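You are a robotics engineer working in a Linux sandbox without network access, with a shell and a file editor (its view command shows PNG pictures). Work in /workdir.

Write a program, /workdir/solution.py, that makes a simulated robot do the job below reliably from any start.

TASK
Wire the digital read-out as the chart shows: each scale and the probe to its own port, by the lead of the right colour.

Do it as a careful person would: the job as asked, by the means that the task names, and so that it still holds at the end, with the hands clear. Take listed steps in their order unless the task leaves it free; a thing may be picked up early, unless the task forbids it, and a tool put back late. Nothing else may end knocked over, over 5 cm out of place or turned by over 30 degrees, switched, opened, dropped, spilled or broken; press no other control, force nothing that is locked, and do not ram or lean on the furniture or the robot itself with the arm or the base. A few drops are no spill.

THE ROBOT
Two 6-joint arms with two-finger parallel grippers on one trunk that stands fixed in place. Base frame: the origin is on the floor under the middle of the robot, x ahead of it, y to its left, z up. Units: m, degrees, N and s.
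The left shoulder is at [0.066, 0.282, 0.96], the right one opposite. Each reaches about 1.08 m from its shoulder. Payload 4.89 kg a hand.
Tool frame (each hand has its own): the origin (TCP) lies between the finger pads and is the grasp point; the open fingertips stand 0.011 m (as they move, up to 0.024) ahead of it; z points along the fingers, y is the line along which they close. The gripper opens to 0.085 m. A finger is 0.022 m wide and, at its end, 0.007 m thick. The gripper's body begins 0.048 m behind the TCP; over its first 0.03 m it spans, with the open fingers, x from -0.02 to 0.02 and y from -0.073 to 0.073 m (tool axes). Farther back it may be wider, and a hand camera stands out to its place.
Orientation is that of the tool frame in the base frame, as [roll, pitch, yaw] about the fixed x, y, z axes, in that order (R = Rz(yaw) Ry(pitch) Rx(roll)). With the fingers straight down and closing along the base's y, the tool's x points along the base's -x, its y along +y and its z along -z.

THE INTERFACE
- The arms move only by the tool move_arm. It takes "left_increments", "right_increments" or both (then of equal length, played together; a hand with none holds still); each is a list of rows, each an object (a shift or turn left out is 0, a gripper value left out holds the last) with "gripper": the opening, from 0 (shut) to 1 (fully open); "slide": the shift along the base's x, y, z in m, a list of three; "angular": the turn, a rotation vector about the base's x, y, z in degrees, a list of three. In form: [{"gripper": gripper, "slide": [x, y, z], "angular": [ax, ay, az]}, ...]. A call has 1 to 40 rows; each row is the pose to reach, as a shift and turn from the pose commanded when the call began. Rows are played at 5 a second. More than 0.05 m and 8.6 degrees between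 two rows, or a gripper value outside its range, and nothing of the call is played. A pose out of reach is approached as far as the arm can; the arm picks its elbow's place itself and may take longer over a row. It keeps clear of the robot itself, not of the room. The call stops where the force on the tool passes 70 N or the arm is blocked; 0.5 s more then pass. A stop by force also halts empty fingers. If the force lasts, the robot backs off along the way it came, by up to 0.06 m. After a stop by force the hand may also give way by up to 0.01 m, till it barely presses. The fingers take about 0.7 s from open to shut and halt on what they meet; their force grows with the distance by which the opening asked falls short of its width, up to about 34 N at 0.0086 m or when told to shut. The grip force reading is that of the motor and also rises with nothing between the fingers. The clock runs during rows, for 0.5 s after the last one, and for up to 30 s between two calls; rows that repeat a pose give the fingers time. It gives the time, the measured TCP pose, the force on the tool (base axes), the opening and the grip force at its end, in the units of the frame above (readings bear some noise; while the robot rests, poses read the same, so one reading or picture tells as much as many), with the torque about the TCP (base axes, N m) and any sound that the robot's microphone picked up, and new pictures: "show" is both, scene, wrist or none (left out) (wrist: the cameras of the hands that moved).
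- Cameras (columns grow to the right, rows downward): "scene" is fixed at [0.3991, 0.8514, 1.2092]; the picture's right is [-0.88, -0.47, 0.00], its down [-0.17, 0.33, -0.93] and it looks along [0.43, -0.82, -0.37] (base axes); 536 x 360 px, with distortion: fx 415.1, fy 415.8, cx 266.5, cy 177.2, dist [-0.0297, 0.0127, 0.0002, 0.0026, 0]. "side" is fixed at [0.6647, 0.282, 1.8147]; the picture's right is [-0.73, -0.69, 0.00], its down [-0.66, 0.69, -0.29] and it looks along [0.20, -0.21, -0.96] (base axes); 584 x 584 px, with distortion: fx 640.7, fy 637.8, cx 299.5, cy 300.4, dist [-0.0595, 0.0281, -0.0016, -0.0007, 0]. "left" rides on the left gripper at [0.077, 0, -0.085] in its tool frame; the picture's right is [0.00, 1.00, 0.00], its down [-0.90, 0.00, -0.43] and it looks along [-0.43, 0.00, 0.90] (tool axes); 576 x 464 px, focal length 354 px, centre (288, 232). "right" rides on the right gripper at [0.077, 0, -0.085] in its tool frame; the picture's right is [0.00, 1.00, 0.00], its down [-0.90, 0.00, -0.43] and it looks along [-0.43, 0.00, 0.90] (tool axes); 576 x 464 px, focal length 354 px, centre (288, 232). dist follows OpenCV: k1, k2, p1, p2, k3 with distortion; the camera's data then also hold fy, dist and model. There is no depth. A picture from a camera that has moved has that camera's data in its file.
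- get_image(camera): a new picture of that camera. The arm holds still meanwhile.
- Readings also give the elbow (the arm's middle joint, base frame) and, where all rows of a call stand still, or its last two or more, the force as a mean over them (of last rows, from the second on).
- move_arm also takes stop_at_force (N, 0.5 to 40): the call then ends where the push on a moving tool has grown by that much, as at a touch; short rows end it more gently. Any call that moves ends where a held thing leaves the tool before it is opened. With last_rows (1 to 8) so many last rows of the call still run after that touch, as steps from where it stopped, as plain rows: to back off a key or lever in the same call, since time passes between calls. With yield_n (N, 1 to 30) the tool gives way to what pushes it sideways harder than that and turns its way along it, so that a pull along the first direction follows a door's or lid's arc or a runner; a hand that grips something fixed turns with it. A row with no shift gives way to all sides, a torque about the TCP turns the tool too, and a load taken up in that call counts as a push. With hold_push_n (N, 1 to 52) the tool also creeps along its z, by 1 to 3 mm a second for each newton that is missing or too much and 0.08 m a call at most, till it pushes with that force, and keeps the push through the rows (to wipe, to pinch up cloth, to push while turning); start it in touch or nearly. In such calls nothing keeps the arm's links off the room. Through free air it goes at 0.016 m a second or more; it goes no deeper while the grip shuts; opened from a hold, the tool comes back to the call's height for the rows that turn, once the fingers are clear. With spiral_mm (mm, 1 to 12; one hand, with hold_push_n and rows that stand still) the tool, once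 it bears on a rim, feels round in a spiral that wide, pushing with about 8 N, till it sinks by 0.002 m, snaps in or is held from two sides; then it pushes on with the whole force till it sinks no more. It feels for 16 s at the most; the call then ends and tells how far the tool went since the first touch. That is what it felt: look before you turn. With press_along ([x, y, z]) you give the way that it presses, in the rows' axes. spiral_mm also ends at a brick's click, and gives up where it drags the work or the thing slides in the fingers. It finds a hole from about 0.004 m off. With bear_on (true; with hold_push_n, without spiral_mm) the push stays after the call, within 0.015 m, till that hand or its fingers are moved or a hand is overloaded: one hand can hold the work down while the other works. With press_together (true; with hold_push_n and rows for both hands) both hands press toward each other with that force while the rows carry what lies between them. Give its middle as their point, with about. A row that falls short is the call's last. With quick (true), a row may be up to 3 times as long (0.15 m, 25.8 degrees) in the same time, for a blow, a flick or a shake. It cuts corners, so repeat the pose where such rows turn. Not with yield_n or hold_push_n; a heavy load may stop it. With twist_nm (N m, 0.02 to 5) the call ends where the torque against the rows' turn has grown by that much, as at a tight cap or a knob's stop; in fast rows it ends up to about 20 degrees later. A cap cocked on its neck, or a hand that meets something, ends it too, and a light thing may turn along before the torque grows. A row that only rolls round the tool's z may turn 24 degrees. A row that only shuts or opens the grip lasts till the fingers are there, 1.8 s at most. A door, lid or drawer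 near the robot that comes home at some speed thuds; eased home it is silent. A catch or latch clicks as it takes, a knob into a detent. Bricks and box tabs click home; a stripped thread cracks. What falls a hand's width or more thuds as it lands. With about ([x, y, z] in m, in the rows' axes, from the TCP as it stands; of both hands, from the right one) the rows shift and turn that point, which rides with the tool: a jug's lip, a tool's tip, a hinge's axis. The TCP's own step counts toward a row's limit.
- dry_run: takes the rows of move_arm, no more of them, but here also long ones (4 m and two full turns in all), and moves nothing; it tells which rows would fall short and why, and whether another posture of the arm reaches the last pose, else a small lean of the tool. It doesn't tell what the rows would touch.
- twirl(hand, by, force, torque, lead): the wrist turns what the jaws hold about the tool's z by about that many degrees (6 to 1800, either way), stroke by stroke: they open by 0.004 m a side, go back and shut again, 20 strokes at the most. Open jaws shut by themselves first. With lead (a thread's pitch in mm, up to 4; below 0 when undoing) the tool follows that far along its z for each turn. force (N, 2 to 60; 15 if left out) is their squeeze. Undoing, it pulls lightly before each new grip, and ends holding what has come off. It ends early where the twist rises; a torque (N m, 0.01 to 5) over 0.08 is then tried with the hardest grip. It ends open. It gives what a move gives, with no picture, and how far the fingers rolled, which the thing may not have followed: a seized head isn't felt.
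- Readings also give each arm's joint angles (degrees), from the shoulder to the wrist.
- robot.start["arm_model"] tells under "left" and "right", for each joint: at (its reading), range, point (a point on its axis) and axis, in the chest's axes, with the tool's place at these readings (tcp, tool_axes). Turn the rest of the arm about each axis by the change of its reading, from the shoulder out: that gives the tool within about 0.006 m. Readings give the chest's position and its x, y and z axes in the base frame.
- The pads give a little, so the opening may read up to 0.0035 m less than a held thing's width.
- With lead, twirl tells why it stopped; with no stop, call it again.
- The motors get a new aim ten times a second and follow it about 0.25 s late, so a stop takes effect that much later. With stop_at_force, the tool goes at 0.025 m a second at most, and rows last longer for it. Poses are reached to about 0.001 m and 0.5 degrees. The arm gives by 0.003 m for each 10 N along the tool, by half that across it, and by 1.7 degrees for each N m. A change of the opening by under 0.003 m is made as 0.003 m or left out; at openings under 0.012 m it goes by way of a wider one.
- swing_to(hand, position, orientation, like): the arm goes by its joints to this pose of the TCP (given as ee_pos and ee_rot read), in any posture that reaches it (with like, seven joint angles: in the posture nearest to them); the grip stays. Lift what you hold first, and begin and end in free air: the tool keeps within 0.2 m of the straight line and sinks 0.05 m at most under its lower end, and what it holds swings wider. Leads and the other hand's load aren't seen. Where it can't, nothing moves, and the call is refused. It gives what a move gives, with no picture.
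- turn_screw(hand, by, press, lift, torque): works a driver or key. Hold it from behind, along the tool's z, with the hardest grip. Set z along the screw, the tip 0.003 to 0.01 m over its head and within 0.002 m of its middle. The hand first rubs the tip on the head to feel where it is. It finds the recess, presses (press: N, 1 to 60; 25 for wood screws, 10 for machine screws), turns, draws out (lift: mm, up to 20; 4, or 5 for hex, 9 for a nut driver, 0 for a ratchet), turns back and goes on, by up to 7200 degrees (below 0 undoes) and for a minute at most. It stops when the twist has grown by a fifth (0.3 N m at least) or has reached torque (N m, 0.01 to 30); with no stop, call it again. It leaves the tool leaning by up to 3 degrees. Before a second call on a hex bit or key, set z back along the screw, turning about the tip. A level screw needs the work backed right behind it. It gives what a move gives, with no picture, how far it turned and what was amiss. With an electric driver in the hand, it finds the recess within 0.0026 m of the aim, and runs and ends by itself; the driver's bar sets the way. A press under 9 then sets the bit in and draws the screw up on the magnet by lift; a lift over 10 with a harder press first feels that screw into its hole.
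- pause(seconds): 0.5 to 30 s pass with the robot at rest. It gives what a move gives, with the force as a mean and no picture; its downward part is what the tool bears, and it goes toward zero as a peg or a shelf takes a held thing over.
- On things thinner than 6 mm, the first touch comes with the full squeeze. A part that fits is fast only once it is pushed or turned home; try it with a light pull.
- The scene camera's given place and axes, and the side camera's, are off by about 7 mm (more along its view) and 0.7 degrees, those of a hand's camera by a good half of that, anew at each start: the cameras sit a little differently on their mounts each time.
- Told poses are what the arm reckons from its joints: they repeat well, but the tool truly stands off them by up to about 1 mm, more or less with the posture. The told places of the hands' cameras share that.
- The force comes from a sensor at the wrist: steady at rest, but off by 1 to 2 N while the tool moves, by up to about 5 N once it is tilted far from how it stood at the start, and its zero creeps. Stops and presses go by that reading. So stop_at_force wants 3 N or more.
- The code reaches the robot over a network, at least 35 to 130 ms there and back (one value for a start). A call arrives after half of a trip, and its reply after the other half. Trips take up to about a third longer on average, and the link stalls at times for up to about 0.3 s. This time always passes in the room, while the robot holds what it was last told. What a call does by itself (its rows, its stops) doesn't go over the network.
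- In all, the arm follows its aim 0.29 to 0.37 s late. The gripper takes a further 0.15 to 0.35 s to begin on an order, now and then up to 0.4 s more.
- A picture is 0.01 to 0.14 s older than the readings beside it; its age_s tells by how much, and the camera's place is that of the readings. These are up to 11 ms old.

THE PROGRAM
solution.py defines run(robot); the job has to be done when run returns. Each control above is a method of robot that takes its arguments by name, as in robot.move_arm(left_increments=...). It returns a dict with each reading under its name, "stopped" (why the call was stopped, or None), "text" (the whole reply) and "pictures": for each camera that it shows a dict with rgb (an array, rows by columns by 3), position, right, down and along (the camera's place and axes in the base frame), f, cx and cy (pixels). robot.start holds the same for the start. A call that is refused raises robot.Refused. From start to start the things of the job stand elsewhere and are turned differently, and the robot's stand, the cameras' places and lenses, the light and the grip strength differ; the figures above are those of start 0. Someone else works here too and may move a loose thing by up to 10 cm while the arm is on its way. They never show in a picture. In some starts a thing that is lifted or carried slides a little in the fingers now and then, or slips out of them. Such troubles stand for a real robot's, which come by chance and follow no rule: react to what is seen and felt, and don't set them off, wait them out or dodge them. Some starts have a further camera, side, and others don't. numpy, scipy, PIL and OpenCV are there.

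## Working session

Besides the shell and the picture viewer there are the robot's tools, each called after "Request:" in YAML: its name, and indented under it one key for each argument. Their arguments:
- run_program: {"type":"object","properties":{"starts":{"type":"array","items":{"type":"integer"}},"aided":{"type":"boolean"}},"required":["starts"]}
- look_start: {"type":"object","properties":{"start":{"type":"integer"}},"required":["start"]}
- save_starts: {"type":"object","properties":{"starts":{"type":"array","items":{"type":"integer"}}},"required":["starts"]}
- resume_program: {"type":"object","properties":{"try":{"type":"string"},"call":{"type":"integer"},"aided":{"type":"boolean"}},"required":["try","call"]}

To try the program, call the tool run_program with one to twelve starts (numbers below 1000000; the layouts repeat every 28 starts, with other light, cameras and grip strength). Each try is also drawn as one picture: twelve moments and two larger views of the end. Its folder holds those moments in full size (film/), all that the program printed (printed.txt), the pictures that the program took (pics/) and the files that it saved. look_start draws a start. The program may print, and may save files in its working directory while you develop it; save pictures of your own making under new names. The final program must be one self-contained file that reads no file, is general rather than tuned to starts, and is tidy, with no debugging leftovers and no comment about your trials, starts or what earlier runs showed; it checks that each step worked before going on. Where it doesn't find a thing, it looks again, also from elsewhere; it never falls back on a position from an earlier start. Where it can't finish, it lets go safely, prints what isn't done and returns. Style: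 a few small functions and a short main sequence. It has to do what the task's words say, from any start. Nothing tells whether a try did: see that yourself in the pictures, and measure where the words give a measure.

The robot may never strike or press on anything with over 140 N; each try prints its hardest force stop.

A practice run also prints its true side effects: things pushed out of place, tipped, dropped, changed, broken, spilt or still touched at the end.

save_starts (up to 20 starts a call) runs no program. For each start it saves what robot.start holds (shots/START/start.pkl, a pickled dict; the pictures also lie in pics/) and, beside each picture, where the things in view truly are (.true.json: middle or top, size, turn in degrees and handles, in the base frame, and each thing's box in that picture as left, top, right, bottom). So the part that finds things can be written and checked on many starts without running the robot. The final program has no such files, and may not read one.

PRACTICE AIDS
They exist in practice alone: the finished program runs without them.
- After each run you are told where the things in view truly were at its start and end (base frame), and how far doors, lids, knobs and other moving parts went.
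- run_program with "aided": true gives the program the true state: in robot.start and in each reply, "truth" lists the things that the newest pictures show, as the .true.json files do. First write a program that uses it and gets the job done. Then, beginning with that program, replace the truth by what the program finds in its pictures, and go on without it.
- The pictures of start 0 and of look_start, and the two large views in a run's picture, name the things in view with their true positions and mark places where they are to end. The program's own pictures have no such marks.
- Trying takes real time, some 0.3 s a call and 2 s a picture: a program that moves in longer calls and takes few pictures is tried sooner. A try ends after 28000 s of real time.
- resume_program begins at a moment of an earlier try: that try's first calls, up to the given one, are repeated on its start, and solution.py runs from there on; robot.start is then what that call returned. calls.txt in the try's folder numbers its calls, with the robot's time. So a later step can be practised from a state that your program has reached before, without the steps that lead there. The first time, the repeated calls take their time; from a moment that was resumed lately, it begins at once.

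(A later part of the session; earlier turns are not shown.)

View /workdir/tmp/a.png

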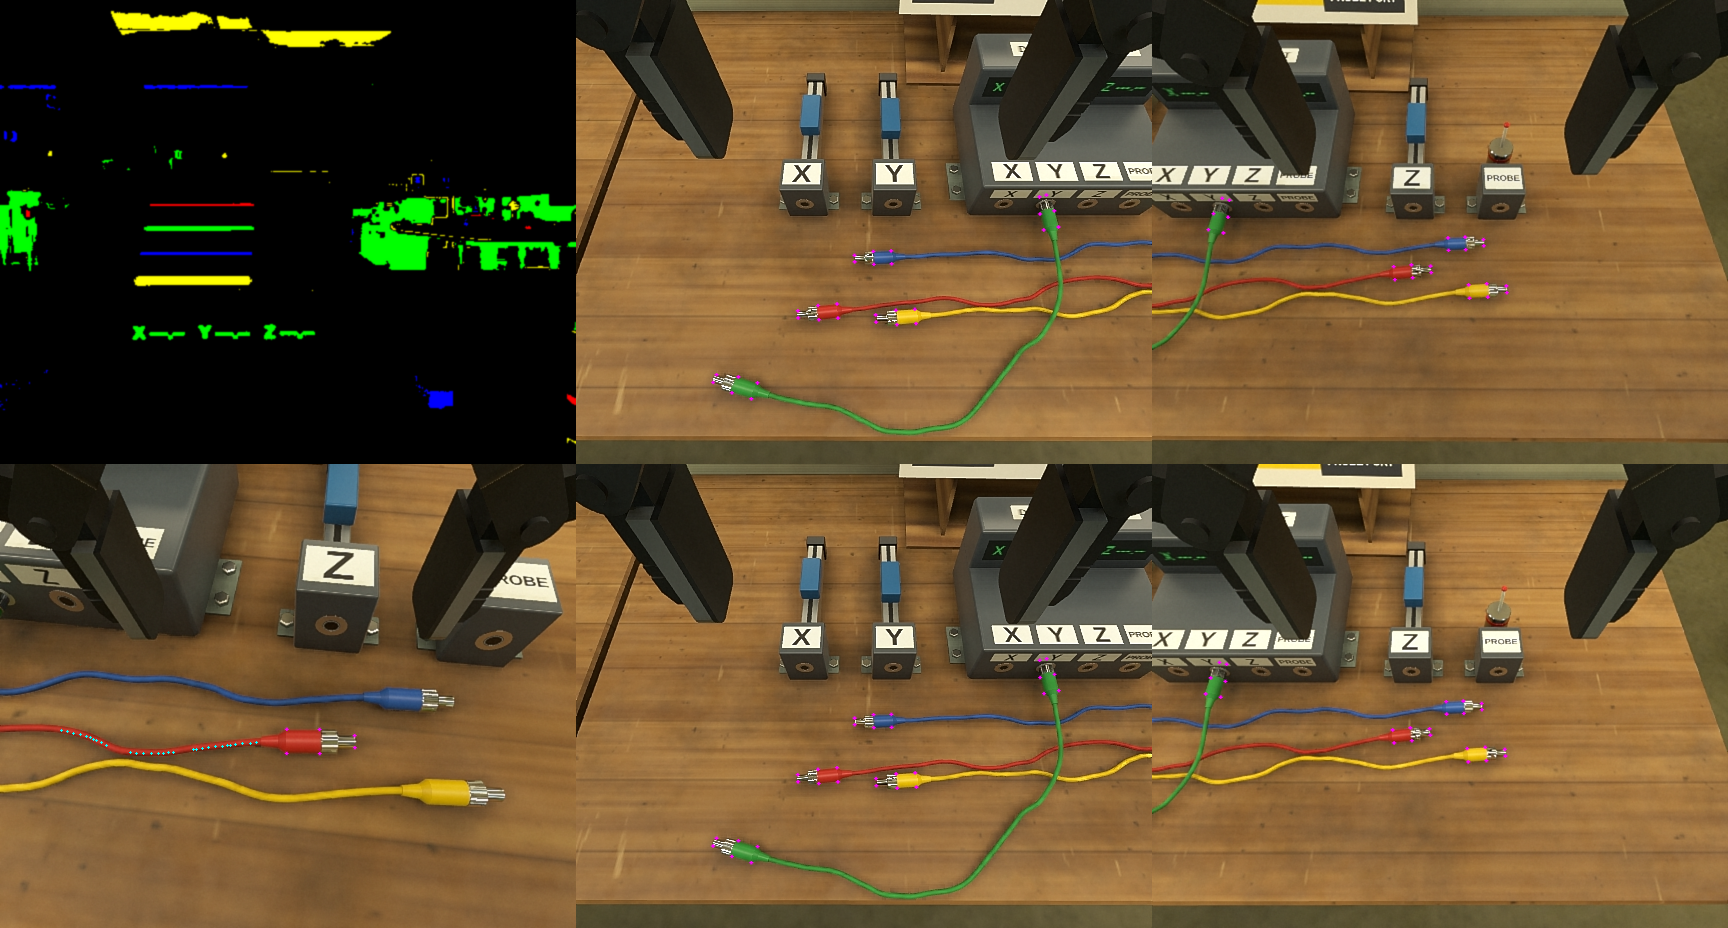

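```bash
cd /workdir && wc -l dev/main.py && sed -n 1,420p dev/main.py
```

```text
818 dev/main.py
"""Wire the digital read-out: each device to its own port, by the lead that the chart names.

A pose is [x, y, z, yaw, lean, roll] of a hand whose fingers point down at lean = roll = 0.
A plug is given by the middle of its coloured body and by its axis, which points to the pin.
"""
from collections import Counter, namedtuple
from functools import lru_cache
from itertools import product
import pickle, time  #DBG

import cv2
import numpy as np
from scipy.optimize import least_squares, minimize
from scipy.spatial.transform import Rotation
np.set_printoptions(precision=4, suppress=True, linewidth=200)  #DBG
LOG = []  #DBG
import builtins  #DBG
def print(*a): builtins.print(*a, file=open('trace.txt', 'a')); str(a[0]).startswith(('RESULT', 'Stopped', 'Not')) and builtins.print(*a)  #DBG
class Recorder:  #DBG
    def __init__(self, robot): self.robot, self.start, self.Refused, self.n, self.last = robot, robot.start, robot.Refused, 0, None  #DBG
    def __getattr__(self, name):  #DBG
        def call(**args):  #DBG
            self.n += 1; self.last = getattr(self.robot, name)(**args)  #DBG
            for p in (self.last.get('pictures') or {}).values(): p['n'] = self.n; p['truth'] = self.last.get('truth')  #DBG
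            return self.last  #DBG
        return call  #DBG
def mark(view, label, *plugs, cord=()):  #DBG
    LOG.append(dict(label=label, picture=dict(view.picture, rgb=cv2.imencode('.png', np.uint8(view.rgb))[1]), mount=view.mount, plugs=[tuple(p) for p in plugs], cord=cord))  #DBG
    return '#%d' % view.picture['n']  #DBG
def show(p, bench): return '%s(%.0f,%.0f,%.0f)' % (p.colour[0], *(1000 * (p.pos - bench.origin))[:2], np.degrees(bearing(p.axis)))  #DBG

X, Y, Z = np.eye(3)
rad = np.radians

NAMES = ['X scale', 'Y scale', 'X port', 'Y port', 'Z port', 'probe port', 'Z scale', 'probe']  # left to right
CHART_ROWS = [(0, 2), (1, 3), (6, 4), (7, 5)]  # device and port of each row, from the top
COLOURS = {'red': (3, 15, 0.55, 0.13), 'green': (120, 40, 0.35, 0.16),  # hue, its spread, least saturation and value
           'blue': (220, 22, 0.27, 0.13), 'yellow': (55, 13, 0.62, 0.27)}
WOOD = np.array([0.62, 0.45, 0.24])

RING, HOLE, SOCKET_HEIGHT = 0.0112, 0.0046, 0.034
PLUG_RADIUS, CORD_RADIUS = 0.008, 0.0025
PLUG_TIP, PLUG_TAIL, SEATED = 0.0345, 0.027, 0.0222  # from the body's middle to tip, tail and socket
CORD_REACH, HOME = 0.44, 0.002
FINGERTIP, OPEN, OPEN_PLUG, OPEN_CORD = 0.024, 0.085, 0.023, 0.014
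LEAN, CARRY = rad(15), 0.085
MAX_ROUNDS = 30

Plug = namedtuple('Plug', 'colour pos axis')
Grasp = namedtuple('Grasp', 'hand pose opening thickness')


class GiveUp(Exception):
    pass


# ---------------------------------------------------------------- geometry

def heading(yaw, pitch=0.0):
    return np.array([np.cos(yaw) * np.cos(pitch), np.sin(yaw) * np.cos(pitch), np.sin(pitch)])


def bearing(v):
    return np.arctan2(v[1], v[0])


def slope(v):
    return np.arcsin(v[2])


def wrap(angle):
    return (angle + np.pi) % (2 * np.pi) - np.pi


def unit(v):
    return v / np.linalg.norm(v)


def apart(a, b):
    """Distance as seen from above."""
    return np.linalg.norm(a[..., :2] - b[..., :2], axis=-1)


def grid(origin, u, us, v, vs):
    return origin + us[None, :, None] * u + vs[:, None, None] * v


def attitude(pose):
    return Rotation.from_euler('yxz', [np.pi - pose[4], pose[5], pose[3]])


def shifted(pose, by):
    return np.r_[pose[:3] + by, pose[3:]]


def blur(image, sigma):
    return cv2.GaussianBlur(np.asarray(image, np.float32), (0, 0), sigma)


# ---------------------------------------------------------------- pictures and hands

class View:
    """A hand camera's picture, with the camera's place corrected by the measured mount error."""

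    def __init__(self, picture, mount):
        self.picture = picture  #DBG
        self.mount = mount  #DBG
        self.rgb = np.asarray(picture['rgb'], np.float32)
        self.f, self.centre = picture['f'], np.array([picture['cx'], picture['cy']]) - 0.5
        self.told_eye = np.array(picture['position'])
        self.told_axes = Rotation.from_matrix(np.column_stack([picture[k] for k in ('right', 'down', 'along')]))
        self.remount(mount)
        self.shade = np.log(blur(self.rgb, 0.7).max(2) + 20)
        self.masks, self.wood = lead_masks(self.rgb)
        self.leads = sum(self.masks.values())

    def remount(self, mount):
        self.eye = self.told_eye + self.told_axes.apply(mount[:3])
        self.axes = (self.told_axes * Rotation.from_rotvec(mount[3:])).as_matrix()

    def pixel(self, points):
        q = (points - self.eye) @ self.axes
        return self.centre + self.f * q[..., :2] / np.maximum(q[..., 2:], 1e-6)

    def on_plane(self, pixels, point, normal):
        rays = np.insert((pixels - self.centre) / self.f, 2, 1, axis=-1) @ self.axes.T
        return self.eye + rays * ((point - self.eye) @ normal / (rays @ normal))[..., None]

    def sample(self, image, points):
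        return cv2.remap(image, self.pixel(points).astype(np.float32), None, cv2.INTER_LINEAR)

    def sees(self, points):
        """Whether points lie in the picture and clear of the open fingers."""
        u, v = np.moveaxis(self.pixel(points) - self.centre, -1, 0)
        return (abs(u) < self.centre[0] - 8) & (v > 8 - self.centre[1]) & ((v < 35) | (abs(u) < 100) & (v < 200))


class Hand:
    def __init__(self, robot, name):
        self.robot, self.name, self.side = robot, name, 1 if name == 'left' else -1
        self.base = np.add(robot.start['chest position'], robot.start['arm_model'][name]['point'][0])
        self.mount, self.sockets, self.aim = np.zeros(6), None, np.zeros(6)
        self.read(robot.start, 1.0)

    def read(self, reply, trust):
        """Take in a reply; the estimate of the commanded pose moves toward the measured one by `trust`."""
        lean, roll, yaw = Rotation.from_euler('xyz', reply[self.name + '_ee_rot'], degrees=True).as_euler('yxz')
        self.pose = np.r_[reply[self.name + '_ee_pos'], self.aim[3] + wrap(yaw - self.aim[3]), wrap(np.pi - lean), roll]
        self.width = reply[self.name + '_width']
        off = self.pose - self.aim
        self.aim = self.aim + off * (trust if np.linalg.norm(off[:3]) < 0.003 else 1.0)
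        self.reply = reply  #DBG

    def move(self, pose=None, opening=None, step=0.04, rest=1, **options):
        """Go straight to a pose; tells whether the hand got there without a stop."""
        start = self.aim
        way = np.zeros(6) if pose is None else pose - start
        count = min(40 - rest, 1 + int(max(np.linalg.norm(way[:3]) / step, np.linalg.norm(way[3:]) / rad(7.5))))
        rows = []
        for part in np.minimum(np.arange(1, count + rest + 1) / count, 1):
            turn = attitude(start + part * way) * attitude(start).inv()
            rows.append({'slide': (part * way[:3]).tolist(), 'angular': turn.as_rotvec(degrees=True).tolist()})
            if opening is not None:
                rows[-1]['gripper'] = opening / OPEN
        reply = self.robot.move_arm(**{self.name + '_increments': rows}, **options)
        self.aim = start + way
        self.read(reply, 1.0 if reply['stopped'] or 'hold_push_n' in options else 0.2)
        if step > 0.001 and (reply['stopped'] or np.linalg.norm(self.pose[:3] - start[:3] - way[:3]) > 0.003): print('   ~', self.robot.n, self.name, (start + way).round(3), self.pose.round(3), reply[self.name + '_force'], str(reply['stopped'])[:90])  #DBG
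        return not reply['stopped'] and np.linalg.norm(self.pose[:3] - start[:3] - way[:3]) < 0.004

    def grip(self, opening):
        self.move(opening=opening, rest=3)

    def look(self, pose=None, opening=None):
        if pose is not None:
            self.move(pose, opening, rest=2)
        return View(self.robot.get_image(camera=self.name)['pictures'][self.name], self.mount)

    def park(self):
        self.move(np.r_[0.55, 0.42 * self.side, 1.08, 0, 0, 0], OPEN)

    def easy_yaw(self, point):
        return bearing(point - self.base) + self.side * rad(10)

    def facing(self, point, yaw):
        """The yaw, give or take full turns, that is nearest to the middle of the wrist's range."""
        return self.easy_yaw(point) + wrap(yaw - self.easy_yaw(point))

    def stretch(self, pose):
        wrist = pose[:3] - attitude(pose).apply(0.242 * Z) - self.base
        out = np.sqrt(max(wrist[0] ** 2 + wrist[1] ** 2 - 0.133 ** 2, 0)) - 0.1
        return np.hypot(out, wrist[2]) / 0.795

    def strain(self, pose):
        """How far a pose takes the arm toward full stretch or the wrist's stop; under 1 is comfortable."""
        return max(self.stretch(pose), abs(pose[3] - self.easy_yaw(pose[:3])) / rad(160))

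    def within_reach(self, pose):
        while self.stretch(pose) > 0.99:
            pose = shifted(pose, 0.005 * unit((self.base - pose[:3]) * [1, 1, 0]))
        return pose


# ---------------------------------------------------------------- sockets and chart

def ring_scores(view, points):
    """How much each point of an upright 1 mm grid looks like the middle of a socket."""
    r = 0.001 * np.hypot(*np.mgrid[-13:14, -13:14])
    ring = blur(np.where(r < HOLE, -0.4, r < RING), 0.7)
    scores = cv2.matchTemplate(view.sample(view.shade, points), ring, cv2.TM_CCOEFF_NORMED)
    return np.pad(scores, 13) * view.sees(points)


def find_rings(view):
    peaks, rings = [], []
    for ahead in np.arange(0.2, 0.5, 0.006):
        points = grid(view.eye + ahead * X, Y, np.arange(-0.35, 0.35, 0.001), Z, np.arange(-0.3, -0.08, 0.001))
        scores = ring_scores(view, points)
        tops = (scores > 0.8) & (scores == cv2.dilate(scores, np.ones((9, 9))))
        peaks += zip(scores[tops], points[tops])
    for score, point in sorted(peaks, key=lambda peak: -peak[0]):
        if all(np.linalg.norm(view.pixel(point) - view.pixel(other)) > 12 for _, other in rings):
            rings.append((score, point))
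    return rings


def ring_outline(view, centre, yaw):
    """Pixels on the outer edge of the socket ring near `centre`, or None."""
    left, span = heading(yaw + np.pi / 2), np.arange(-0.03, 0.0301, 0.001)
    grids = [grid(centre + d * unit(centre - view.eye), left, span, Z, span) for d in np.arange(-0.02, 0.021, 0.005)]
    scores = np.array([ring_scores(view, points) for points in grids])
    if scores.max() < 0.8:
        return None
    centre = np.reshape(grids, (-1, 3))[scores.argmax()]
    angles, radii = np.linspace(0, 2 * np.pi, 48, endpoint=False), np.arange(0.008, 0.014, 0.0001)
    spokes = np.outer(np.cos(angles), left) + np.outer(np.sin(angles), Z)
    points = centre + spokes[:, None] * radii[:, None]
    if not view.sees(points).all():
        return None
    profiles = cv2.GaussianBlur(view.sample(view.rgb, points).max(2), (0, 0), 3, sigmaY=0.01)
    drop = -np.gradient(profiles, axis=1)
    weights = np.maximum(drop - 0.6 * drop.max(1, keepdims=True), 0) + 1e-9
    return view.pixel(centre + spokes * (weights @ radii / weights.sum(1))[:, None])


def adjust(views, sockets, yaw):
    """Fit the camera's mount error and the sockets' places to the ring outlines in all views."""
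    seen = [(view, k, ring_outline(view, socket, yaw))
            for view in views for k, socket in enumerate(sockets) if view.sees(socket)]
    seen = [item for item in seen if item[2] is not None]

    def misfit(values):
        places = values[6:].reshape(-1, 3)
        terms = [values[:3] / 0.01, values[3:6] / 0.02, (places - sockets).ravel() / 0.05]
        for view in views:
            view.remount(values[:6])
        for view, k, outline in seen:
            radii = np.linalg.norm(view.on_plane(outline, places[k], heading(yaw)) - places[k], axis=1)
            terms.append((radii - RING) * view.f / np.linalg.norm(places[k] - view.eye))
        return np.concatenate(terms)

    fit = least_squares(misfit, np.r_[np.zeros(6), sockets.ravel()], loss='soft_l1', f_scale=0.4, x_scale=0.001)
    misfit(fit.x)
    return fit.x[:6], fit.x[6:].reshape(-1, 3), np.bincount([k for _, k, _ in seen], minlength=len(sockets))


def row_yaw(sockets):
    return -np.arctan(np.polyfit(sockets[:, 1], sockets[:, 0], 1)[0])


def find_sockets(hands):
    """Rough places of the eight sockets, from left to right."""
    rings = []
    for x, ys in ((0.66, (0.30, 0.08)), (0.62, (0.42, 0.19)), (0.70, (0.25, 0.02))):
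        for hand in hands:
            for y in ys:
                rings += find_rings(hand.look(np.r_[x, y * hand.side, 0.93, 0, rad(35), 0], OPEN))
            hand.park()
        level, sockets = np.median([point[2] for _, point in rings] or [0]), []
        for _, point in sorted(rings, key=lambda ring: -ring[0]):
            if abs(point[2] - level) < 0.025 and all(abs(point[1] - other[1]) > 0.032 for other in sockets):
                sockets.append(point)
        if len(sockets) == len(NAMES):
            return np.array(sorted(sockets, key=lambda point: -point[1]))
    raise GiveUp('the eight sockets were not found')


def calibrate(hand, sockets):
    """Look at the sockets on this hand's side from several angles, to measure them and the camera's mount."""
    own, yaw, views = np.arange(8)[::hand.side], row_yaw(sockets), []
    for extra in (0.0, 0.02, -0.015):
        for k, turn, lean in ((0, 0, 25), (1, -45, 20), (1, 0, -5), (1, 45, 20), (2, 0, 25), (4, 0, 30)):
            pose = np.r_[sockets[own[k]] + (0.08 + extra) * Z, yaw + hand.side * rad(turn), rad(lean), 0]
            pose = shifted(pose, -(0.085 if lean > 0 else 0.05) * heading(pose[3]))
            views.append(hand.look(hand.within_reach(pose)))
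        for _ in range(2):
            hand.mount, sockets, counts = adjust(views, sockets, yaw)
            yaw = row_yaw(sockets[counts > 1]) if (counts > 1).sum() > 2 else yaw
        if (counts[own[:4]] > 1).all() and counts.sum() >= 16:
            print(hand.name, 'mount', hand.mount, counts, 'yaw %.2f' % np.degrees(yaw), ' | '.join('%.1f %.1f %.1f' % tuple(s * 1000) for s in sockets[counts > 1]))  #DBG
            hand.sockets, hand.knows = sockets, counts > 1
            return hand.park()
    raise GiveUp('the sockets could not be measured')


def read_chart(hand, bench):
    """The colours of the chart's lines, from the top row down."""
    for back, aside, lean in ((0.12, 0.06, 62), (0.08, 0.12, 58), (0.18, 0.02, 66)):
        place = bench.origin - back * bench.ahead + aside * hand.side * bench.left + 0.25 * Z
        view = hand.look(np.r_[place, bench.yaw, rad(lean), 0], OPEN)
        mark(view, 'chart')  #DBG
        paper = view.rgb.min(2) > 0.45 * np.percentile(view.rgb.min(2), 98)
        lines = {}
        for colour, mask in view.masks.items():
            count, labels, boxes, centres = cv2.connectedComponentsWithStats(np.uint8(mask > 0.5))
            for k in range(1, count):
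                line = np.uint8(labels == k)
                border = cv2.dilate(line, np.ones((9, 1))) > cv2.dilate(line, np.ones((3, 1)))
                if boxes[k, 2] > max(45, 4 * boxes[k, 3]) and paper[border].mean() > 0.7:
                    lines.setdefault(colour, []).append(centres[k, 1])
        if [len(rows) for rows in lines.values()] == [1] * len(CHART_ROWS):
            hand.move(np.r_[place, bench.yaw, 0, 0])
            return sorted(lines, key=lines.get, reverse=True)  # this camera sees the chart upside down
    raise GiveUp('the chart could not be read')


# ---------------------------------------------------------------- leads and plugs in pictures

def lead_masks(rgb):
    """A soft mask for each lead colour, and for the bench's wood, which also sets the white balance."""
    rgb = blur(rgb, 0.6) / 255
    hue, sat, val = cv2.split(cv2.cvtColor(rgb, cv2.COLOR_RGB2HSV))
    wood = (abs(hue - 32) < 10) & (sat > 0.45) & (val > 0.25)
    glare = val > 0.93
    if wood.mean() > 0.03:
        rgb = rgb * np.float32(WOOD / np.median(rgb[wood], axis=0))
    hue, sat, val = cv2.split(cv2.cvtColor(rgb, cv2.COLOR_RGB2HSV))
    return {colour: blur((abs((hue - mid + 180) % 360 - 180) < spread) & (val > darkest)
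                         & (sat > np.where(glare, 0.27, palest)), 0.7)
            for colour, (mid, spread, palest, darkest) in COLOURS.items()}, np.float32(wood)


def plug_pattern():
    """Points on and round a plug (along, across, toward the eye), weighted + on its colour and - off it."""
    along, across = np.meshgrid(np.arange(-0.0355, 0.021, 0.001), np.arange(-0.0115, 0.012, 0.001))
    radius = np.interp(along, [-0.028, -0.027, -0.015, -0.011], [CORD_RADIUS, 0.0033, 0.0047, PLUG_RADIUS])
    coloured = (abs(across) < radius) & (along < 0.011)
    points = np.dstack([along, across, np.sqrt(np.maximum(radius ** 2 - across ** 2, 0))])
    return points, np.where(coloured, 1 / coloured.sum(), -1 / (~coloured).sum())


PLUG_POINTS, PLUG_WEIGHTS = plug_pattern()


def plug_score(view, plug):
    """How well a plug fits a picture, up to 1; a part that another lead may hide counts half."""
    across = unit(np.cross(view.eye - plug.pos, plug.axis))
    points = plug.pos + PLUG_POINTS @ np.array([plug.axis, across, np.cross(plug.axis, across)])
    own = view.sample(view.masks[plug.colour], points)
    hidden = (view.sample(view.leads, points) - own) * (PLUG_WEIGHTS > 0)
    return float(((own + 0.5 * hidden) * PLUG_WEIGHTS).sum())


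def fit_plug(views, plug, free):
    """Best fit of a plug near a guess; `free` picks from shifts along, across, up, and yaw and pitch."""
    yaw, pitch = bearing(plug.axis), slope(plug.axis)

    def moved(values):
        d = np.zeros(5)
        d[free] = values
        shift = d[0] * heading(yaw) + d[1] * heading(yaw + np.pi / 2) + d[2] * Z
        return Plug(plug.colour, plug.pos + shift, heading(yaw + 40 * d[3], pitch + 40 * d[4]))

    simplex = 0.002 * np.vstack([np.zeros(len(free)), np.eye(len(free))])
    fit = minimize(lambda values: -np.mean([plug_score(view, moved(values)) for view in views]), simplex[0],
                   method='Nelder-Mead', options={'initial_simplex': simplex, 'xatol': 5e-5, 'fatol': 1e-3})
    return -fit.fun, moved(fit.x)


def find_plugs(view, colour, bench):
    """Plugs of a colour that lie on the bench, as (score, plug), the best first."""
    points = bench.points + PLUG_RADIUS * Z
    thick = blur(view.sample(view.masks[colour], points) * bench.top, 5)
    found = []
    for spot in points[(thick > 0.47) & (thick == cv2.dilate(thick, np.ones((21, 21))))]:
        if view.sees(spot):
            guess = max((Plug(colour, spot, heading(yaw)) for yaw in rad(np.arange(0, 360, 10))),
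                        key=lambda plug: plug_score(view, plug))
            fits = [fit_plug([view], guess._replace(axis=way * guess.axis), [0, 1, 3]) for way in (1, -1)]
            found.append(max(fits, key=lambda fit: fit[0]))
    return sorted((fit for fit in found if fit[0] > 0.58), key=lambda fit: -fit[0])


# ---------------------------------------------------------------- the bench and the room for the fingers

class Bench:
    """A 1 mm map of the bench: the boxes behind the sockets, and the leads as last seen."""

    def __init__(self, sockets):
        self.sockets, self.yaw = sockets, row_yaw(sockets)
        self.ahead, self.left = heading(self.yaw), heading(self.yaw + np.pi / 2)
        self.origin = sockets.mean(0) - SOCKET_HEIGHT * Z
        self.level = self.origin[2]
        xs, ys = np.arange(-0.32, 0.25, 0.001), np.arange(-0.75, 0.75, 0.001)
        self.points = grid(self.origin, self.ahead, xs, self.left, ys)
        x, y = np.meshgrid(xs, ys)
        self.boxes = np.zeros(x.shape, np.float32)
        for name, place in zip(NAMES, (sockets - self.origin) @ self.left):
            blocks = ([(0, 0.19, 0.036, 0.072), (0.03, 0.12, 0.055, 0.01), (0.12, 0.19, 0.036, 0.13)] if 'port' in name
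                      else [(0, 0.047, 0.025, 0.067), (0.012, 0.036, 0.04, 0.01), (0.047, 0.18, 0.016, 0.05)])
            for near, far, half, top in blocks + [(0.047, 0.085, 0.018, 0.115)] * (name == 'probe'):
                block = (x > near - 0.003) & (x < far + 0.003) & (abs(y - place) < half + 0.003)
                self.boxes[block] = np.maximum(self.boxes[block], top + 0.003)
        self.top, self.front = np.zeros(x.shape, np.uint8), x < 0.06
        self.leads = {colour: np.zeros(x.shape, np.uint8) for colour in COLOURS}
        self.wiring, self.loose, self.seated = {}, [], {}

    def cells(self, points):
        d = (points - self.points[0, 0]) / 0.001
        return tuple(np.clip(np.rint(d @ way).astype(int), 0, size - 1)
```

```bash
cd /workdir && sed -n 420,900p dev/main.py
```

```text
        return tuple(np.clip(np.rint(d @ way).astype(int), 0, size - 1)
                     for way, size in zip((self.left, self.ahead), self.boxes.shape))

    def note(self, view):
        """Enter the wood and the leads that a picture shows."""
        points = self.points + 0.004 * Z
        seen = view.sees(points) & self.front
        wood = cv2.morphologyEx(np.uint8(view.sample(view.wood, points) > 0.5), cv2.MORPH_OPEN, np.ones((15, 15)))
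        self.top |= cv2.morphologyEx(wood, cv2.MORPH_CLOSE, np.ones((81, 81))) & seen
        for colour, mask in view.masks.items():
            self.leads[colour][seen] = (self.top & (view.sample(mask, points) > 0.5))[seen]

    def seat(self, k, hand=None):
        """The plug as it stands when it is home in a socket."""
        socket = self.sockets[k] if hand is None else hand.sockets[k]
        return Plug(self.wiring[k], np.r_[socket[:2], self.level + SOCKET_HEIGHT] - SEATED * self.ahead, self.ahead)

    def cord(self, plug):
        """Points along the cord behind a plug, each with the cord's direction there."""
        cells = self.points[self.leads[plug.colour] > 0] + CORD_RADIUS * Z
        path, left = [plug.pos - PLUG_TAIL * plug.axis], apart(cells, plug.pos) > PLUG_TAIL
        while left.any() and len(path) < 45:
            nearest = cells[left][apart(cells[left], path[-1]).argmin()]
            path.append(cells[apart(cells, nearest) < 0.007].mean(0))
            left &= apart(cells, nearest) > 0.005
        return [(mid, heading(bearing(before - after))) for before, mid, after in zip(path, path[2:], path[4:])
                if 0.012 < apart(before, after) < 0.03]

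    def heights(self, plug, cord=()):
        """Heights of all that stands in the way of handling a plug and the given piece of its cord."""
        own = self.leads[plug.colour].copy()
        for point in [plug.pos + d * plug.axis for d in np.arange(-0.035, 0.02, 0.005)] + [point for point, _ in cord]:
            cv2.circle(own, tuple(map(int, self.cells(point)[::-1])), 12, 0, -1)
        others = np.any([own] + [lead for colour, lead in self.leads.items() if colour != plug.colour], axis=0)
        heights = np.maximum(self.boxes, 0.006 * others)
        for other in self.loose + list(self.seated.values()):
            if other.colour != plug.colour or apart(other.pos, plug.pos) > 0.03:
                cells = self.cells(grid(other.pos, other.axis, np.arange(-0.018, PLUG_TIP, 0.0007),
                                        np.cross(Z, other.axis), np.arange(-0.008, 0.0081, 0.0007)))
                heights[cells] = np.maximum(heights[cells], other.pos[2] + PLUG_RADIUS - self.level)
        return heights

    def grasp(self, hand, point, axis, lean=LEAN, roll=0.0, radius=PLUG_RADIUS, opening=OPEN_PLUG):
        """The grasp that has a round thing between the pads, with the fingertips level with its underside."""
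        pose = np.r_[point, hand.facing(point, bearing(axis)), lean + slope(axis), roll]
        x, y, along = attitude(pose).as_matrix().T
        corner = 0.011 * abs(x[2]) + (opening / 2 + 0.007) * abs(y[2])
        deeper = (corner - radius + (0.0008 if lean else -0.0003)) / along[2]
        return Grasp(hand, shifted(pose, (deeper - FINGERTIP) * along), opening, 2 * radius)

    def allows(self, grasp, heights):
        """Whether the hand reaches a grasp and has room there."""
        points = grasp.pose[:3] + attitude(grasp.pose).apply(hand_outline(grasp.opening / 2))
        room = (heights[self.cells(points)] <= np.maximum(points[:, 2] - self.level, 0)).all()
        return room and grasp.hand.strain(grasp.pose) < 1


@lru_cache
def hand_outline(half_gap):
    """Points on the underside of a gripper and its camera (tool axes), with the gap between the tips."""
    slabs = [(0.0, -0.012, 0.012, half_gap + 0.008, 0.002), (0.0065, -0.012, 0.012, half_gap + 0.0135, 0.003),
             (0.042, -0.016, 0.016, half_gap + 0.0325, 0.006), (0.055, -0.019, 0.019, half_gap + 0.0395, 0.006),
             (0.066, -0.02, 0.02, half_gap + 0.0455, 0.006), (0.08, -0.02, 0.02, 0.067, 0.008),
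             (0.106, -0.056, 0.1, 0.03, 0.01)]
    return np.array([(x, y, FINGERTIP - up) for up, x0, x1, half, step in slabs
                     for x in np.linspace(x0, x1, 2 + int((x1 - x0) / step))
                     for y in np.linspace(-half, half, 2 + int(2 * half / step))])


# ---------------------------------------------------------------- looking over the work

def close_look(hand, bench, plug):
    """A picture of a plug and the nearest piece of its cord, from the side."""
    yaws = [hand.facing(plug.pos, bearing(plug.axis) + turn) for turn in (np.pi / 2, -np.pi / 2)]
    yaw = min(yaws, key=lambda yaw: abs(yaw + hand.side * rad(20)))
    pose = np.r_[plug.pos[:2] - 0.01 * plug.axis[:2], bench.level + 0.15, yaw, 0, 0]
    return hand.look(hand.within_reach(pose), OPEN)


def stand_out(hand, bench, k):
    """Look closely at a socket; how far its plug stands out from home, or None if it holds no plug."""
    seat = bench.seat(k, hand)
    view = close_look(hand, bench, seat)
    score, plug = max((fit_plug([view], seat._replace(pos=seat.pos - out * seat.axis), [0, 1]) for out in (0, 0.008)),
                      key=lambda fit: fit[0])
    off = seat.pos - plug.pos
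    print('   seat', k, 'score %.2f' % score, (off * 1000).round(1), mark(view, 'seat%d' % k, plug))  #DBG
    if score > 0.5 and abs(off @ bench.left) < 0.004 and -0.004 < off @ bench.ahead < 0.014:
        return off @ bench.ahead


def loose_plugs(views, bench, colour):
    """The best sightings of a lead's plugs, as many as it has ends that are in no socket."""
    seated = [plug for plug in bench.seated.values() if plug.colour == colour]
    known = [view.on_plane(view.pixel(plug.pos), bench.origin + PLUG_RADIUS * Z, Z) for plug in seated for view in views]
    plugs, fits = [], [fit for view in views for fit in find_plugs(view, colour, bench)]
    for _, plug in sorted(fits, key=lambda fit: -fit[0]):
        if all(np.linalg.norm(plug.pos - place) > 0.02 for place in known):
            plugs.append(plug)
            known.append(plug.pos)
    return plugs[:2 - len(seated)]


def survey(hands, bench):
    """Look over the bench with both hands, from more places if need be, and note the leads and their plugs."""
    views = []
    for back, aside in ((0.145, 0.25), (0.07, 0.19), (0.2, 0.42)):
        for hand in sorted(hands, key=lambda hand: hand.side * hand.pose[1]):
            place = bench.origin - back * bench.ahead + aside * hand.side * bench.left + 0.34 * Z
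            hand.move(hand.within_reach(np.r_[place, bench.yaw, 0, 0]), OPEN)
        for hand in hands:
            views.append(hand.look())
            bench.note(views[-1])
        for k in bench.wiring:
            score, plug = fit_plug([views[k >= 4]], bench.seat(k), [0])
            looks_seated = score > 0.45 and np.linalg.norm(plug.pos - bench.sockets[k]) < PLUG_TIP
            if looks_seated != (k in bench.seated) and len(views) == 2:
                print('   survey doubts', k, score)  #DBG
                secure(hands, bench, k)
        bench.loose = [plug for colour in COLOURS for plug in loose_plugs(views, bench, colour)]
        print('survey', *[mark(v, 'survey', *bench.loose, *bench.seated.values()) for v in views[-2:]], ''.join(map(str, sorted(bench.seated))), ' '.join(show(p, bench) for p in bench.loose))  #DBG
        if len(bench.loose) + len(bench.seated) == len(NAMES):
            return


# ---------------------------------------------------------------- planning

def can_insert(hand, bench, k):
    seat = bench.seat(k)
    return hand.knows[k] and hand.strain(bench.grasp(hand, seat.pos, seat.axis).pose) < 1


def hand_for(hands, bench, k):
    return min(hands, key=lambda hand: (not hand.knows[k], np.linalg.norm(bench.sockets[k] - hand.base)))


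def clear_way(hands, hand):
    for other in hands:
        if other is not hand:
            other.park()


def choose(hands, bench, tries):
    """The next plug, its socket and the hand to take it, such that no cord comes to lie over loose plugs."""
    options = []
    for plug, hand in product(bench.loose, hands):
        free = [k for k, colour in bench.wiring.items() if colour == plug.colour and k not in bench.seated]
        ends = [other.pos for other in bench.loose if other.colour == plug.colour] + [bench.origin]
        k = min(free) if plug.pos[1] >= np.mean(ends[:2], axis=0)[1] else max(free)
        grasp = bench.grasp(hand, plug.pos, plug.axis)
        direct = can_insert(hand, bench, k) and bench.allows(grasp, bench.heights(plug))
        covered = sum(abs(other.pos - bench.sockets[k])[1] < 0.05 for other in bench.loose if other is not plug)
        stretch = hand.stretch(grasp.pose)
        cost = (covered + 1.5 * ('port' not in NAMES[k]) - 0.3 * direct + abs(plug.pos - bench.origin)[1]
                + 0.2 * stretch + 5 * (stretch > 1) + 0.5 * max(tries[k] - 1, 0))
        options.append((cost, hand, plug, k))
    return min(options, key=lambda option: option[0])[1:]


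def tug_grasps(hand, bench, plug):
    """The grasps on a plug's body and along its cord that have room for the fingers, the nearest first."""
    cord = bench.cord(plug)
    heights, flat = bench.heights(plug, cord), heading(bearing(plug.axis))
    places = [(plug.pos + d * flat, flat, rad(roll), PLUG_RADIUS, OPEN_PLUG)
              for roll in (0, 10, -10, 20, -20) for d in (0, 0.008, -0.008, 0.016)]
    places += [(point, axis, 0, CORD_RADIUS, opening) for point, axis in cord for opening in (OPEN_PLUG, OPEN_CORD)]
    grasps = [bench.grasp(hand, point, way * axis, 0, *rest)
              for point, axis, *rest in places for way in sorted((1, -1), key=lambda way: -way * axis[0])]
    return [grasp for grasp in grasps if bench.allows(grasp, heights)]


def clear_spot(hands, bench, plug, k, grasp):
    """Where to set down a hand that holds a lead so that its plug lies in the open, and where the plug then is."""
    heights, taker = bench.heights(plug, bench.cord(plug)), hand_for(hands, bench, k)
    clearance = 0.001 * cv2.distanceTransform(np.uint8(bench.top & (heights == 0)), cv2.DIST_L2, 3)
    spots = bench.points[::12, ::12].reshape(-1, 3) + PLUG_RADIUS * Z
    spots = spots[((spots - bench.origin) @ bench.ahead < -0.08) & (apart(spots, plug.pos) > 0.03)]
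    costs = (0.1 * apart(spots, plug.pos) + 0.05 * apart(spots, bench.sockets[k])
             - np.minimum(clearance[bench.cells(spots)], 0.045))
    for other in bench.seated.values():
        if other.colour == plug.colour:
            costs += np.maximum(apart(spots, other.pos) - CORD_REACH + 0.05, 0)
    options = [(costs[i] + 0.01 * abs(turn), spots[i], turn) for i in np.argsort(costs)[:400]
               for turn in rad([0, 35, -35, 70, -70])]
    for _, spot, turn in sorted(options, key=lambda option: option[0]):
        spin = Rotation.from_rotvec(turn * Z)
        goal = grasp.pose + [0, 0, 0, turn, 0, 0]
        goal[:2] = (spot + spin.apply(grasp.pose[:3] - plug.pos))[:2]
        retake = bench.grasp(taker, spot, spin.apply(heading(bearing(plug.axis))), opening=0.04)
        if (taker.strain(retake.pose) < 0.95 and bench.allows(retake, heights) and clearance[bench.cells(goal[:3])] > 0
                and bench.allows(grasp._replace(pose=shifted(goal, 0.007 * Z)), heights)):
            return goal, spot
    return grasp.pose, plug.pos


# ---------------------------------------------------------------- handling

def raised(pose, bench, height=CARRY):
    return np.r_[pose[:2], bench.level + FINGERTIP + height, pose[3:]]


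def pick(grasp, bench):
    """Go down on a plug or cord and shut the fingers; tells whether it is between them."""
    hand = grasp.hand
    hand.move(raised(grasp.pose, bench), grasp.opening)
    hand.move(shifted(grasp.pose, 0.02 * Z), step=0.02, rest=0)
    hand.move(grasp.pose, step=0.002, rest=2, stop_at_force=6)
    if hand.pose[2] < grasp.pose[2] + 0.002:
        hand.grip(0)
        print('   gripped %.1f' % (1000 * hand.width), 'off', (1000 * (hand.pose - grasp.pose)[:3]).round(1), hand.reply[hand.name + '_force'], hand.reply[hand.name + '_grasp_force'])  #DBG
        if -0.0035 < hand.width - grasp.thickness < 0.0015:
            return True
    print('   PICK FAILED', mark(hand.look(), 'pickfail'))  #DBG
    let_go(hand, bench)
    return False


def let_go(hand, bench):
    hand.grip(max(hand.width + 0.007, OPEN_CORD))
    hand.move(raised(hand.aim, bench, 0.12), step=0.015)


def carry(hand, bench, goal):
    """Lift what is held and take it to a pose, stopping at once where the cord pulls."""
    return all(hand.move(pose, step=0.015, rest=0, stop_at_force=7) and hand.width > 0.001
               for pose in (raised(hand.aim, bench), goal))


def lay_down(hand, bench, pose):
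    hand.move(shifted(pose, 0.003 * Z), step=0.005, stop_at_force=6)
    let_go(hand, bench)


def tug(hands, hand, bench, plug, k, tries):
    """Move a plug that cannot be taken where it lies into the open; a repeated try takes hold elsewhere."""
    grasps = tug_grasps(hand, bench, plug)
    if not grasps:
        print('   NO TUG GRASP')  #DBG
        return
    grasp = grasps[7 * max(tries - 2, 0) % len(grasps)]
    goal, spot = clear_spot(hands, bench, plug, k, grasp)
    hanging = apart(grasp.pose, plug.pos)
    print('   tug at %.0f mm, roll %.0f, by' % (1000 * hanging, np.degrees(grasp.pose[5])), (1000 * (goal - grasp.pose)[:2]).round(), np.degrees(goal[3] - grasp.pose[3]).round())  #DBG
    if pick(grasp, bench):
        over = raised(np.r_[(goal[:3] + spot) / 2, goal[3:]], bench, CARRY + 0.5 * hanging)
        there = carry(hand, bench, over)
        mark(hand.look(), 'tug')  #DBG
        lay_down(hand, bench, goal if there else np.r_[hand.aim[:2], goal[2], hand.aim[3:]])


def push_home(hand, bench, home):
    """Push the held plug into its socket; `home` is the hand's pose with the plug right in."""
    def short():
        return (home - hand.pose)[:3] @ bench.ahead

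    def push(force):
        hand.move(shifted(hand.aim, (short() + 0.002 + force / 3500) * bench.ahead), step=0.001, stop_at_force=force)
        print('   push', force, 'short %.1f' % (1000 * short()), hand.reply[hand.name + '_force'], '' if hand.reply['stopped'] else 'NOSTOP')  #DBG

    push(12)
    if short() > PLUG_TIP - SEATED - 0.002:
        hand.move(rest=3, hold_push_n=20, spiral_mm=6, press_along=bench.ahead.tolist())
        print('   SPIRAL short %.1f' % (1000 * short()), 1000 * (hand.pose - home)[:3], hand.reply['text'][:200])  #DBG
    if short() > PLUG_TIP - SEATED - 0.002:
        return False
    push(30)
    if short() > HOME:
        push(40)
    return True


def press_on_shoulder(hand, bench, plug):
    """Press a plug that stands out of its socket home, with the fingers behind its body."""
    grasp = bench.grasp(hand, plug.pos - 0.03 * plug.axis, plug.axis)
    hand.move(raised(grasp.pose, bench), OPEN_PLUG)
    if hand.move(grasp.pose, step=0.004, stop_at_force=6):
        hand.grip(0.009)
        hand.move(shifted(grasp.pose, 0.03 * bench.ahead), step=0.001, stop_at_force=40)
        print('   SHOULDER', 1000 * (hand.pose - grasp.pose)[:3], hand.width)  #DBG
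    hand.grip(OPEN_PLUG)
    hand.move(raised(hand.aim, bench, 0.12), step=0.015)


def secure(hands, bench, k):
    """See whether a socket holds its plug, and press that home if it stands out; tells whether it is home."""
    hand = hand_for(hands, bench, k)
    clear_way(hands, hand)
    seat, out = bench.seat(k, hand), stand_out(hand, bench, k)
    if out is not None and out > HOME:
        press_on_shoulder(hand, bench, seat._replace(pos=seat.pos - out * seat.axis))
        out = stand_out(hand, bench, k)
    bench.seated.pop(k, None)
    if out is not None:
        bench.seated[k] = seat
    return out is not None and out <= HOME


def slide_in_hand(hand, held):
    """How far along its axis the held plug (tool axes) is from where it should be, or None if it is not seen."""
    view, tool = hand.look(), attitude(hand.pose)
    plug = Plug(held.colour, hand.pose[:3] + tool.apply(held.pos), tool.apply(held.axis))
    score, fit = fit_plug([view], plug, [0, 1])
    print('   in hand %.2f %.1f' % (score, 1000 * (fit.pos - plug.pos) @ plug.axis), mark(view, 'hand', fit))  #DBG
    if score > 0.6 and hand.width > PLUG_RADIUS and np.linalg.norm(fit.pos - plug.pos) < 0.007:
        return (fit.pos - plug.pos) @ plug.axis


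def plug_in(hand, bench, plug, k):
    """Take a plug by its body, bring it before its socket and push it in; tells whether it went in."""
    grasp = bench.grasp(hand, plug.pos, plug.axis)
    if not pick(grasp, bench):
        return False
    tool = attitude(hand.pose).inv()
    held = Plug(plug.colour, tool.apply(plug.pos - hand.pose[:3]) * [1, 0, 1], tool.apply(plug.axis))
    home = np.r_[bench.seat(k, hand).pos, bench.yaw, LEAN, 0]
    home = shifted(home, -attitude(home).apply(held.pos))
    before = shifted(home, -0.024 * bench.ahead)
    first = slide_in_hand(hand, held)
    if first is None or abs(first) > 0.0035:
        let_go(hand, bench)
        return False
    if carry(hand, bench, raised(before, bench)) and hand.move(before, step=0.005, stop_at_force=7):
        later = slide_in_hand(hand, held)
        if later is not None:
            if push_home(hand, bench, shifted(home, (first - later) * bench.ahead)):
                let_go(hand, bench)
                return True
            print('   PUSH FAILED', mark(hand.look(), 'failed'))  #DBG
            hand.move(before, step=0.003, stop_at_force=40)
    print('   BACK')  #DBG
    carry(hand, bench, raised(grasp.pose, bench))
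    lay_down(hand, bench, np.r_[hand.aim[:2], grasp.pose[2], hand.aim[3:]])
    return False


def measure(hand, bench, plug, view):
    """A plug's place and slope from a close picture and a second one from behind it; None if they disagree."""
    views = [view, hand.look(raised(bench.grasp(hand, plug.pos, plug.axis).pose, bench), OPEN_PLUG)]
    _, fit = fit_plug(views, plug, [0, 1, 2, 3, 4])
    print('   refit %.2f' % _, (1000 * (fit.pos - plug.pos)).round(1), 'pitch %.1f' % np.degrees(slope(fit.axis)), 'yaw %.1f' % np.degrees(wrap(bearing(fit.axis) - bearing(plug.axis))), mark(views[1], 'second', fit))  #DBG
    if fit.pos[2] < plug.pos[2] + 0.0015 and abs(slope(fit.axis)) < rad(5):
        _, fit = fit_plug(views, plug, [0, 1, 3])
    if min(plug_score(view, fit) for view in views) > 0.6:
        return fit._replace(pos=np.r_[fit.pos[:2], max(fit.pos[2], plug.pos[2])])


def work_on(hands, bench, hand, plug, k, tries):
    """Look closely at a plug; plug it in if it lies ready for that, else move it into the open."""
    def ready(plug):
        return (can_insert(hand, bench, k) and abs(slope(plug.axis)) < rad(15)
                and bench.allows(bench.grasp(hand, plug.pos, plug.axis), bench.heights(plug)))

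    print('job', hand.name, show(plug, bench), '->', k)  #DBG
    clear_way(hands, hand)
    view = close_look(hand, bench, plug)
    bench.note(view)
    near = [found for _, found in find_plugs(view, plug.colour, bench) if apart(found.pos, plug.pos) < 0.025]
    plug = near[0] if near else plug
    print('   close' if near else '   NOT THERE', mark(view, 'close', plug, cord=bench.cord(plug)))  #DBG
    measured = near and ready(plug) and measure(hand, bench, plug, view)
    if measured and ready(measured) and tries % 4:
        if plug_in(hand, bench, measured, k):
            secure(hands, bench, k)
    elif near or tries > 1:
        tug(hands, hand, bench, measured or plug, k, tries)


def set_up(hands):
    """Find and measure the sockets, and read from the chart which colour belongs in each."""
    sockets = find_sockets(hands)
    for hand in hands:
        calibrate(hand, sockets)
    bench = Bench(np.vstack([hands[0].sockets[:4], hands[1].sockets[4:]]))
    reader = min(hands, key=lambda hand: np.linalg.norm(hand.base - bench.origin))
    for colour, row in zip(read_chart(reader, bench), CHART_ROWS):
        bench.wiring.update(dict.fromkeys(row, colour))
    return bench


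def run(robot):
    robot = Recorder(robot)  #DBG
    hands, bench, tries = [Hand(robot, 'left'), Hand(robot, 'right')], None, Counter()
    try:
        bench = set_up(hands)
        for _ in range(MAX_ROUNDS):
            survey(hands, bench)
            if bench.loose:
                hand, plug, k = choose(hands, bench, tries)
                tries[k] += 1
                work_on(hands, bench, hand, plug, k, tries[k])
            elif all([secure(hands, bench, k) for k in range(len(NAMES))]):
                break
    except (GiveUp, robot.Refused) as reason:
        print('Stopped:', reason)
    finally:  #DBG
        pickle.dump((LOG, bench and bench.sockets), open('log.pkl', 'wb'))  #DBG
    for hand in hands:
        hand.park()
    print('RESULT', bench and len(bench.seated), 'rounds', sum(tries.values()), 't', hands[0].reply['t'])  #DBG
```

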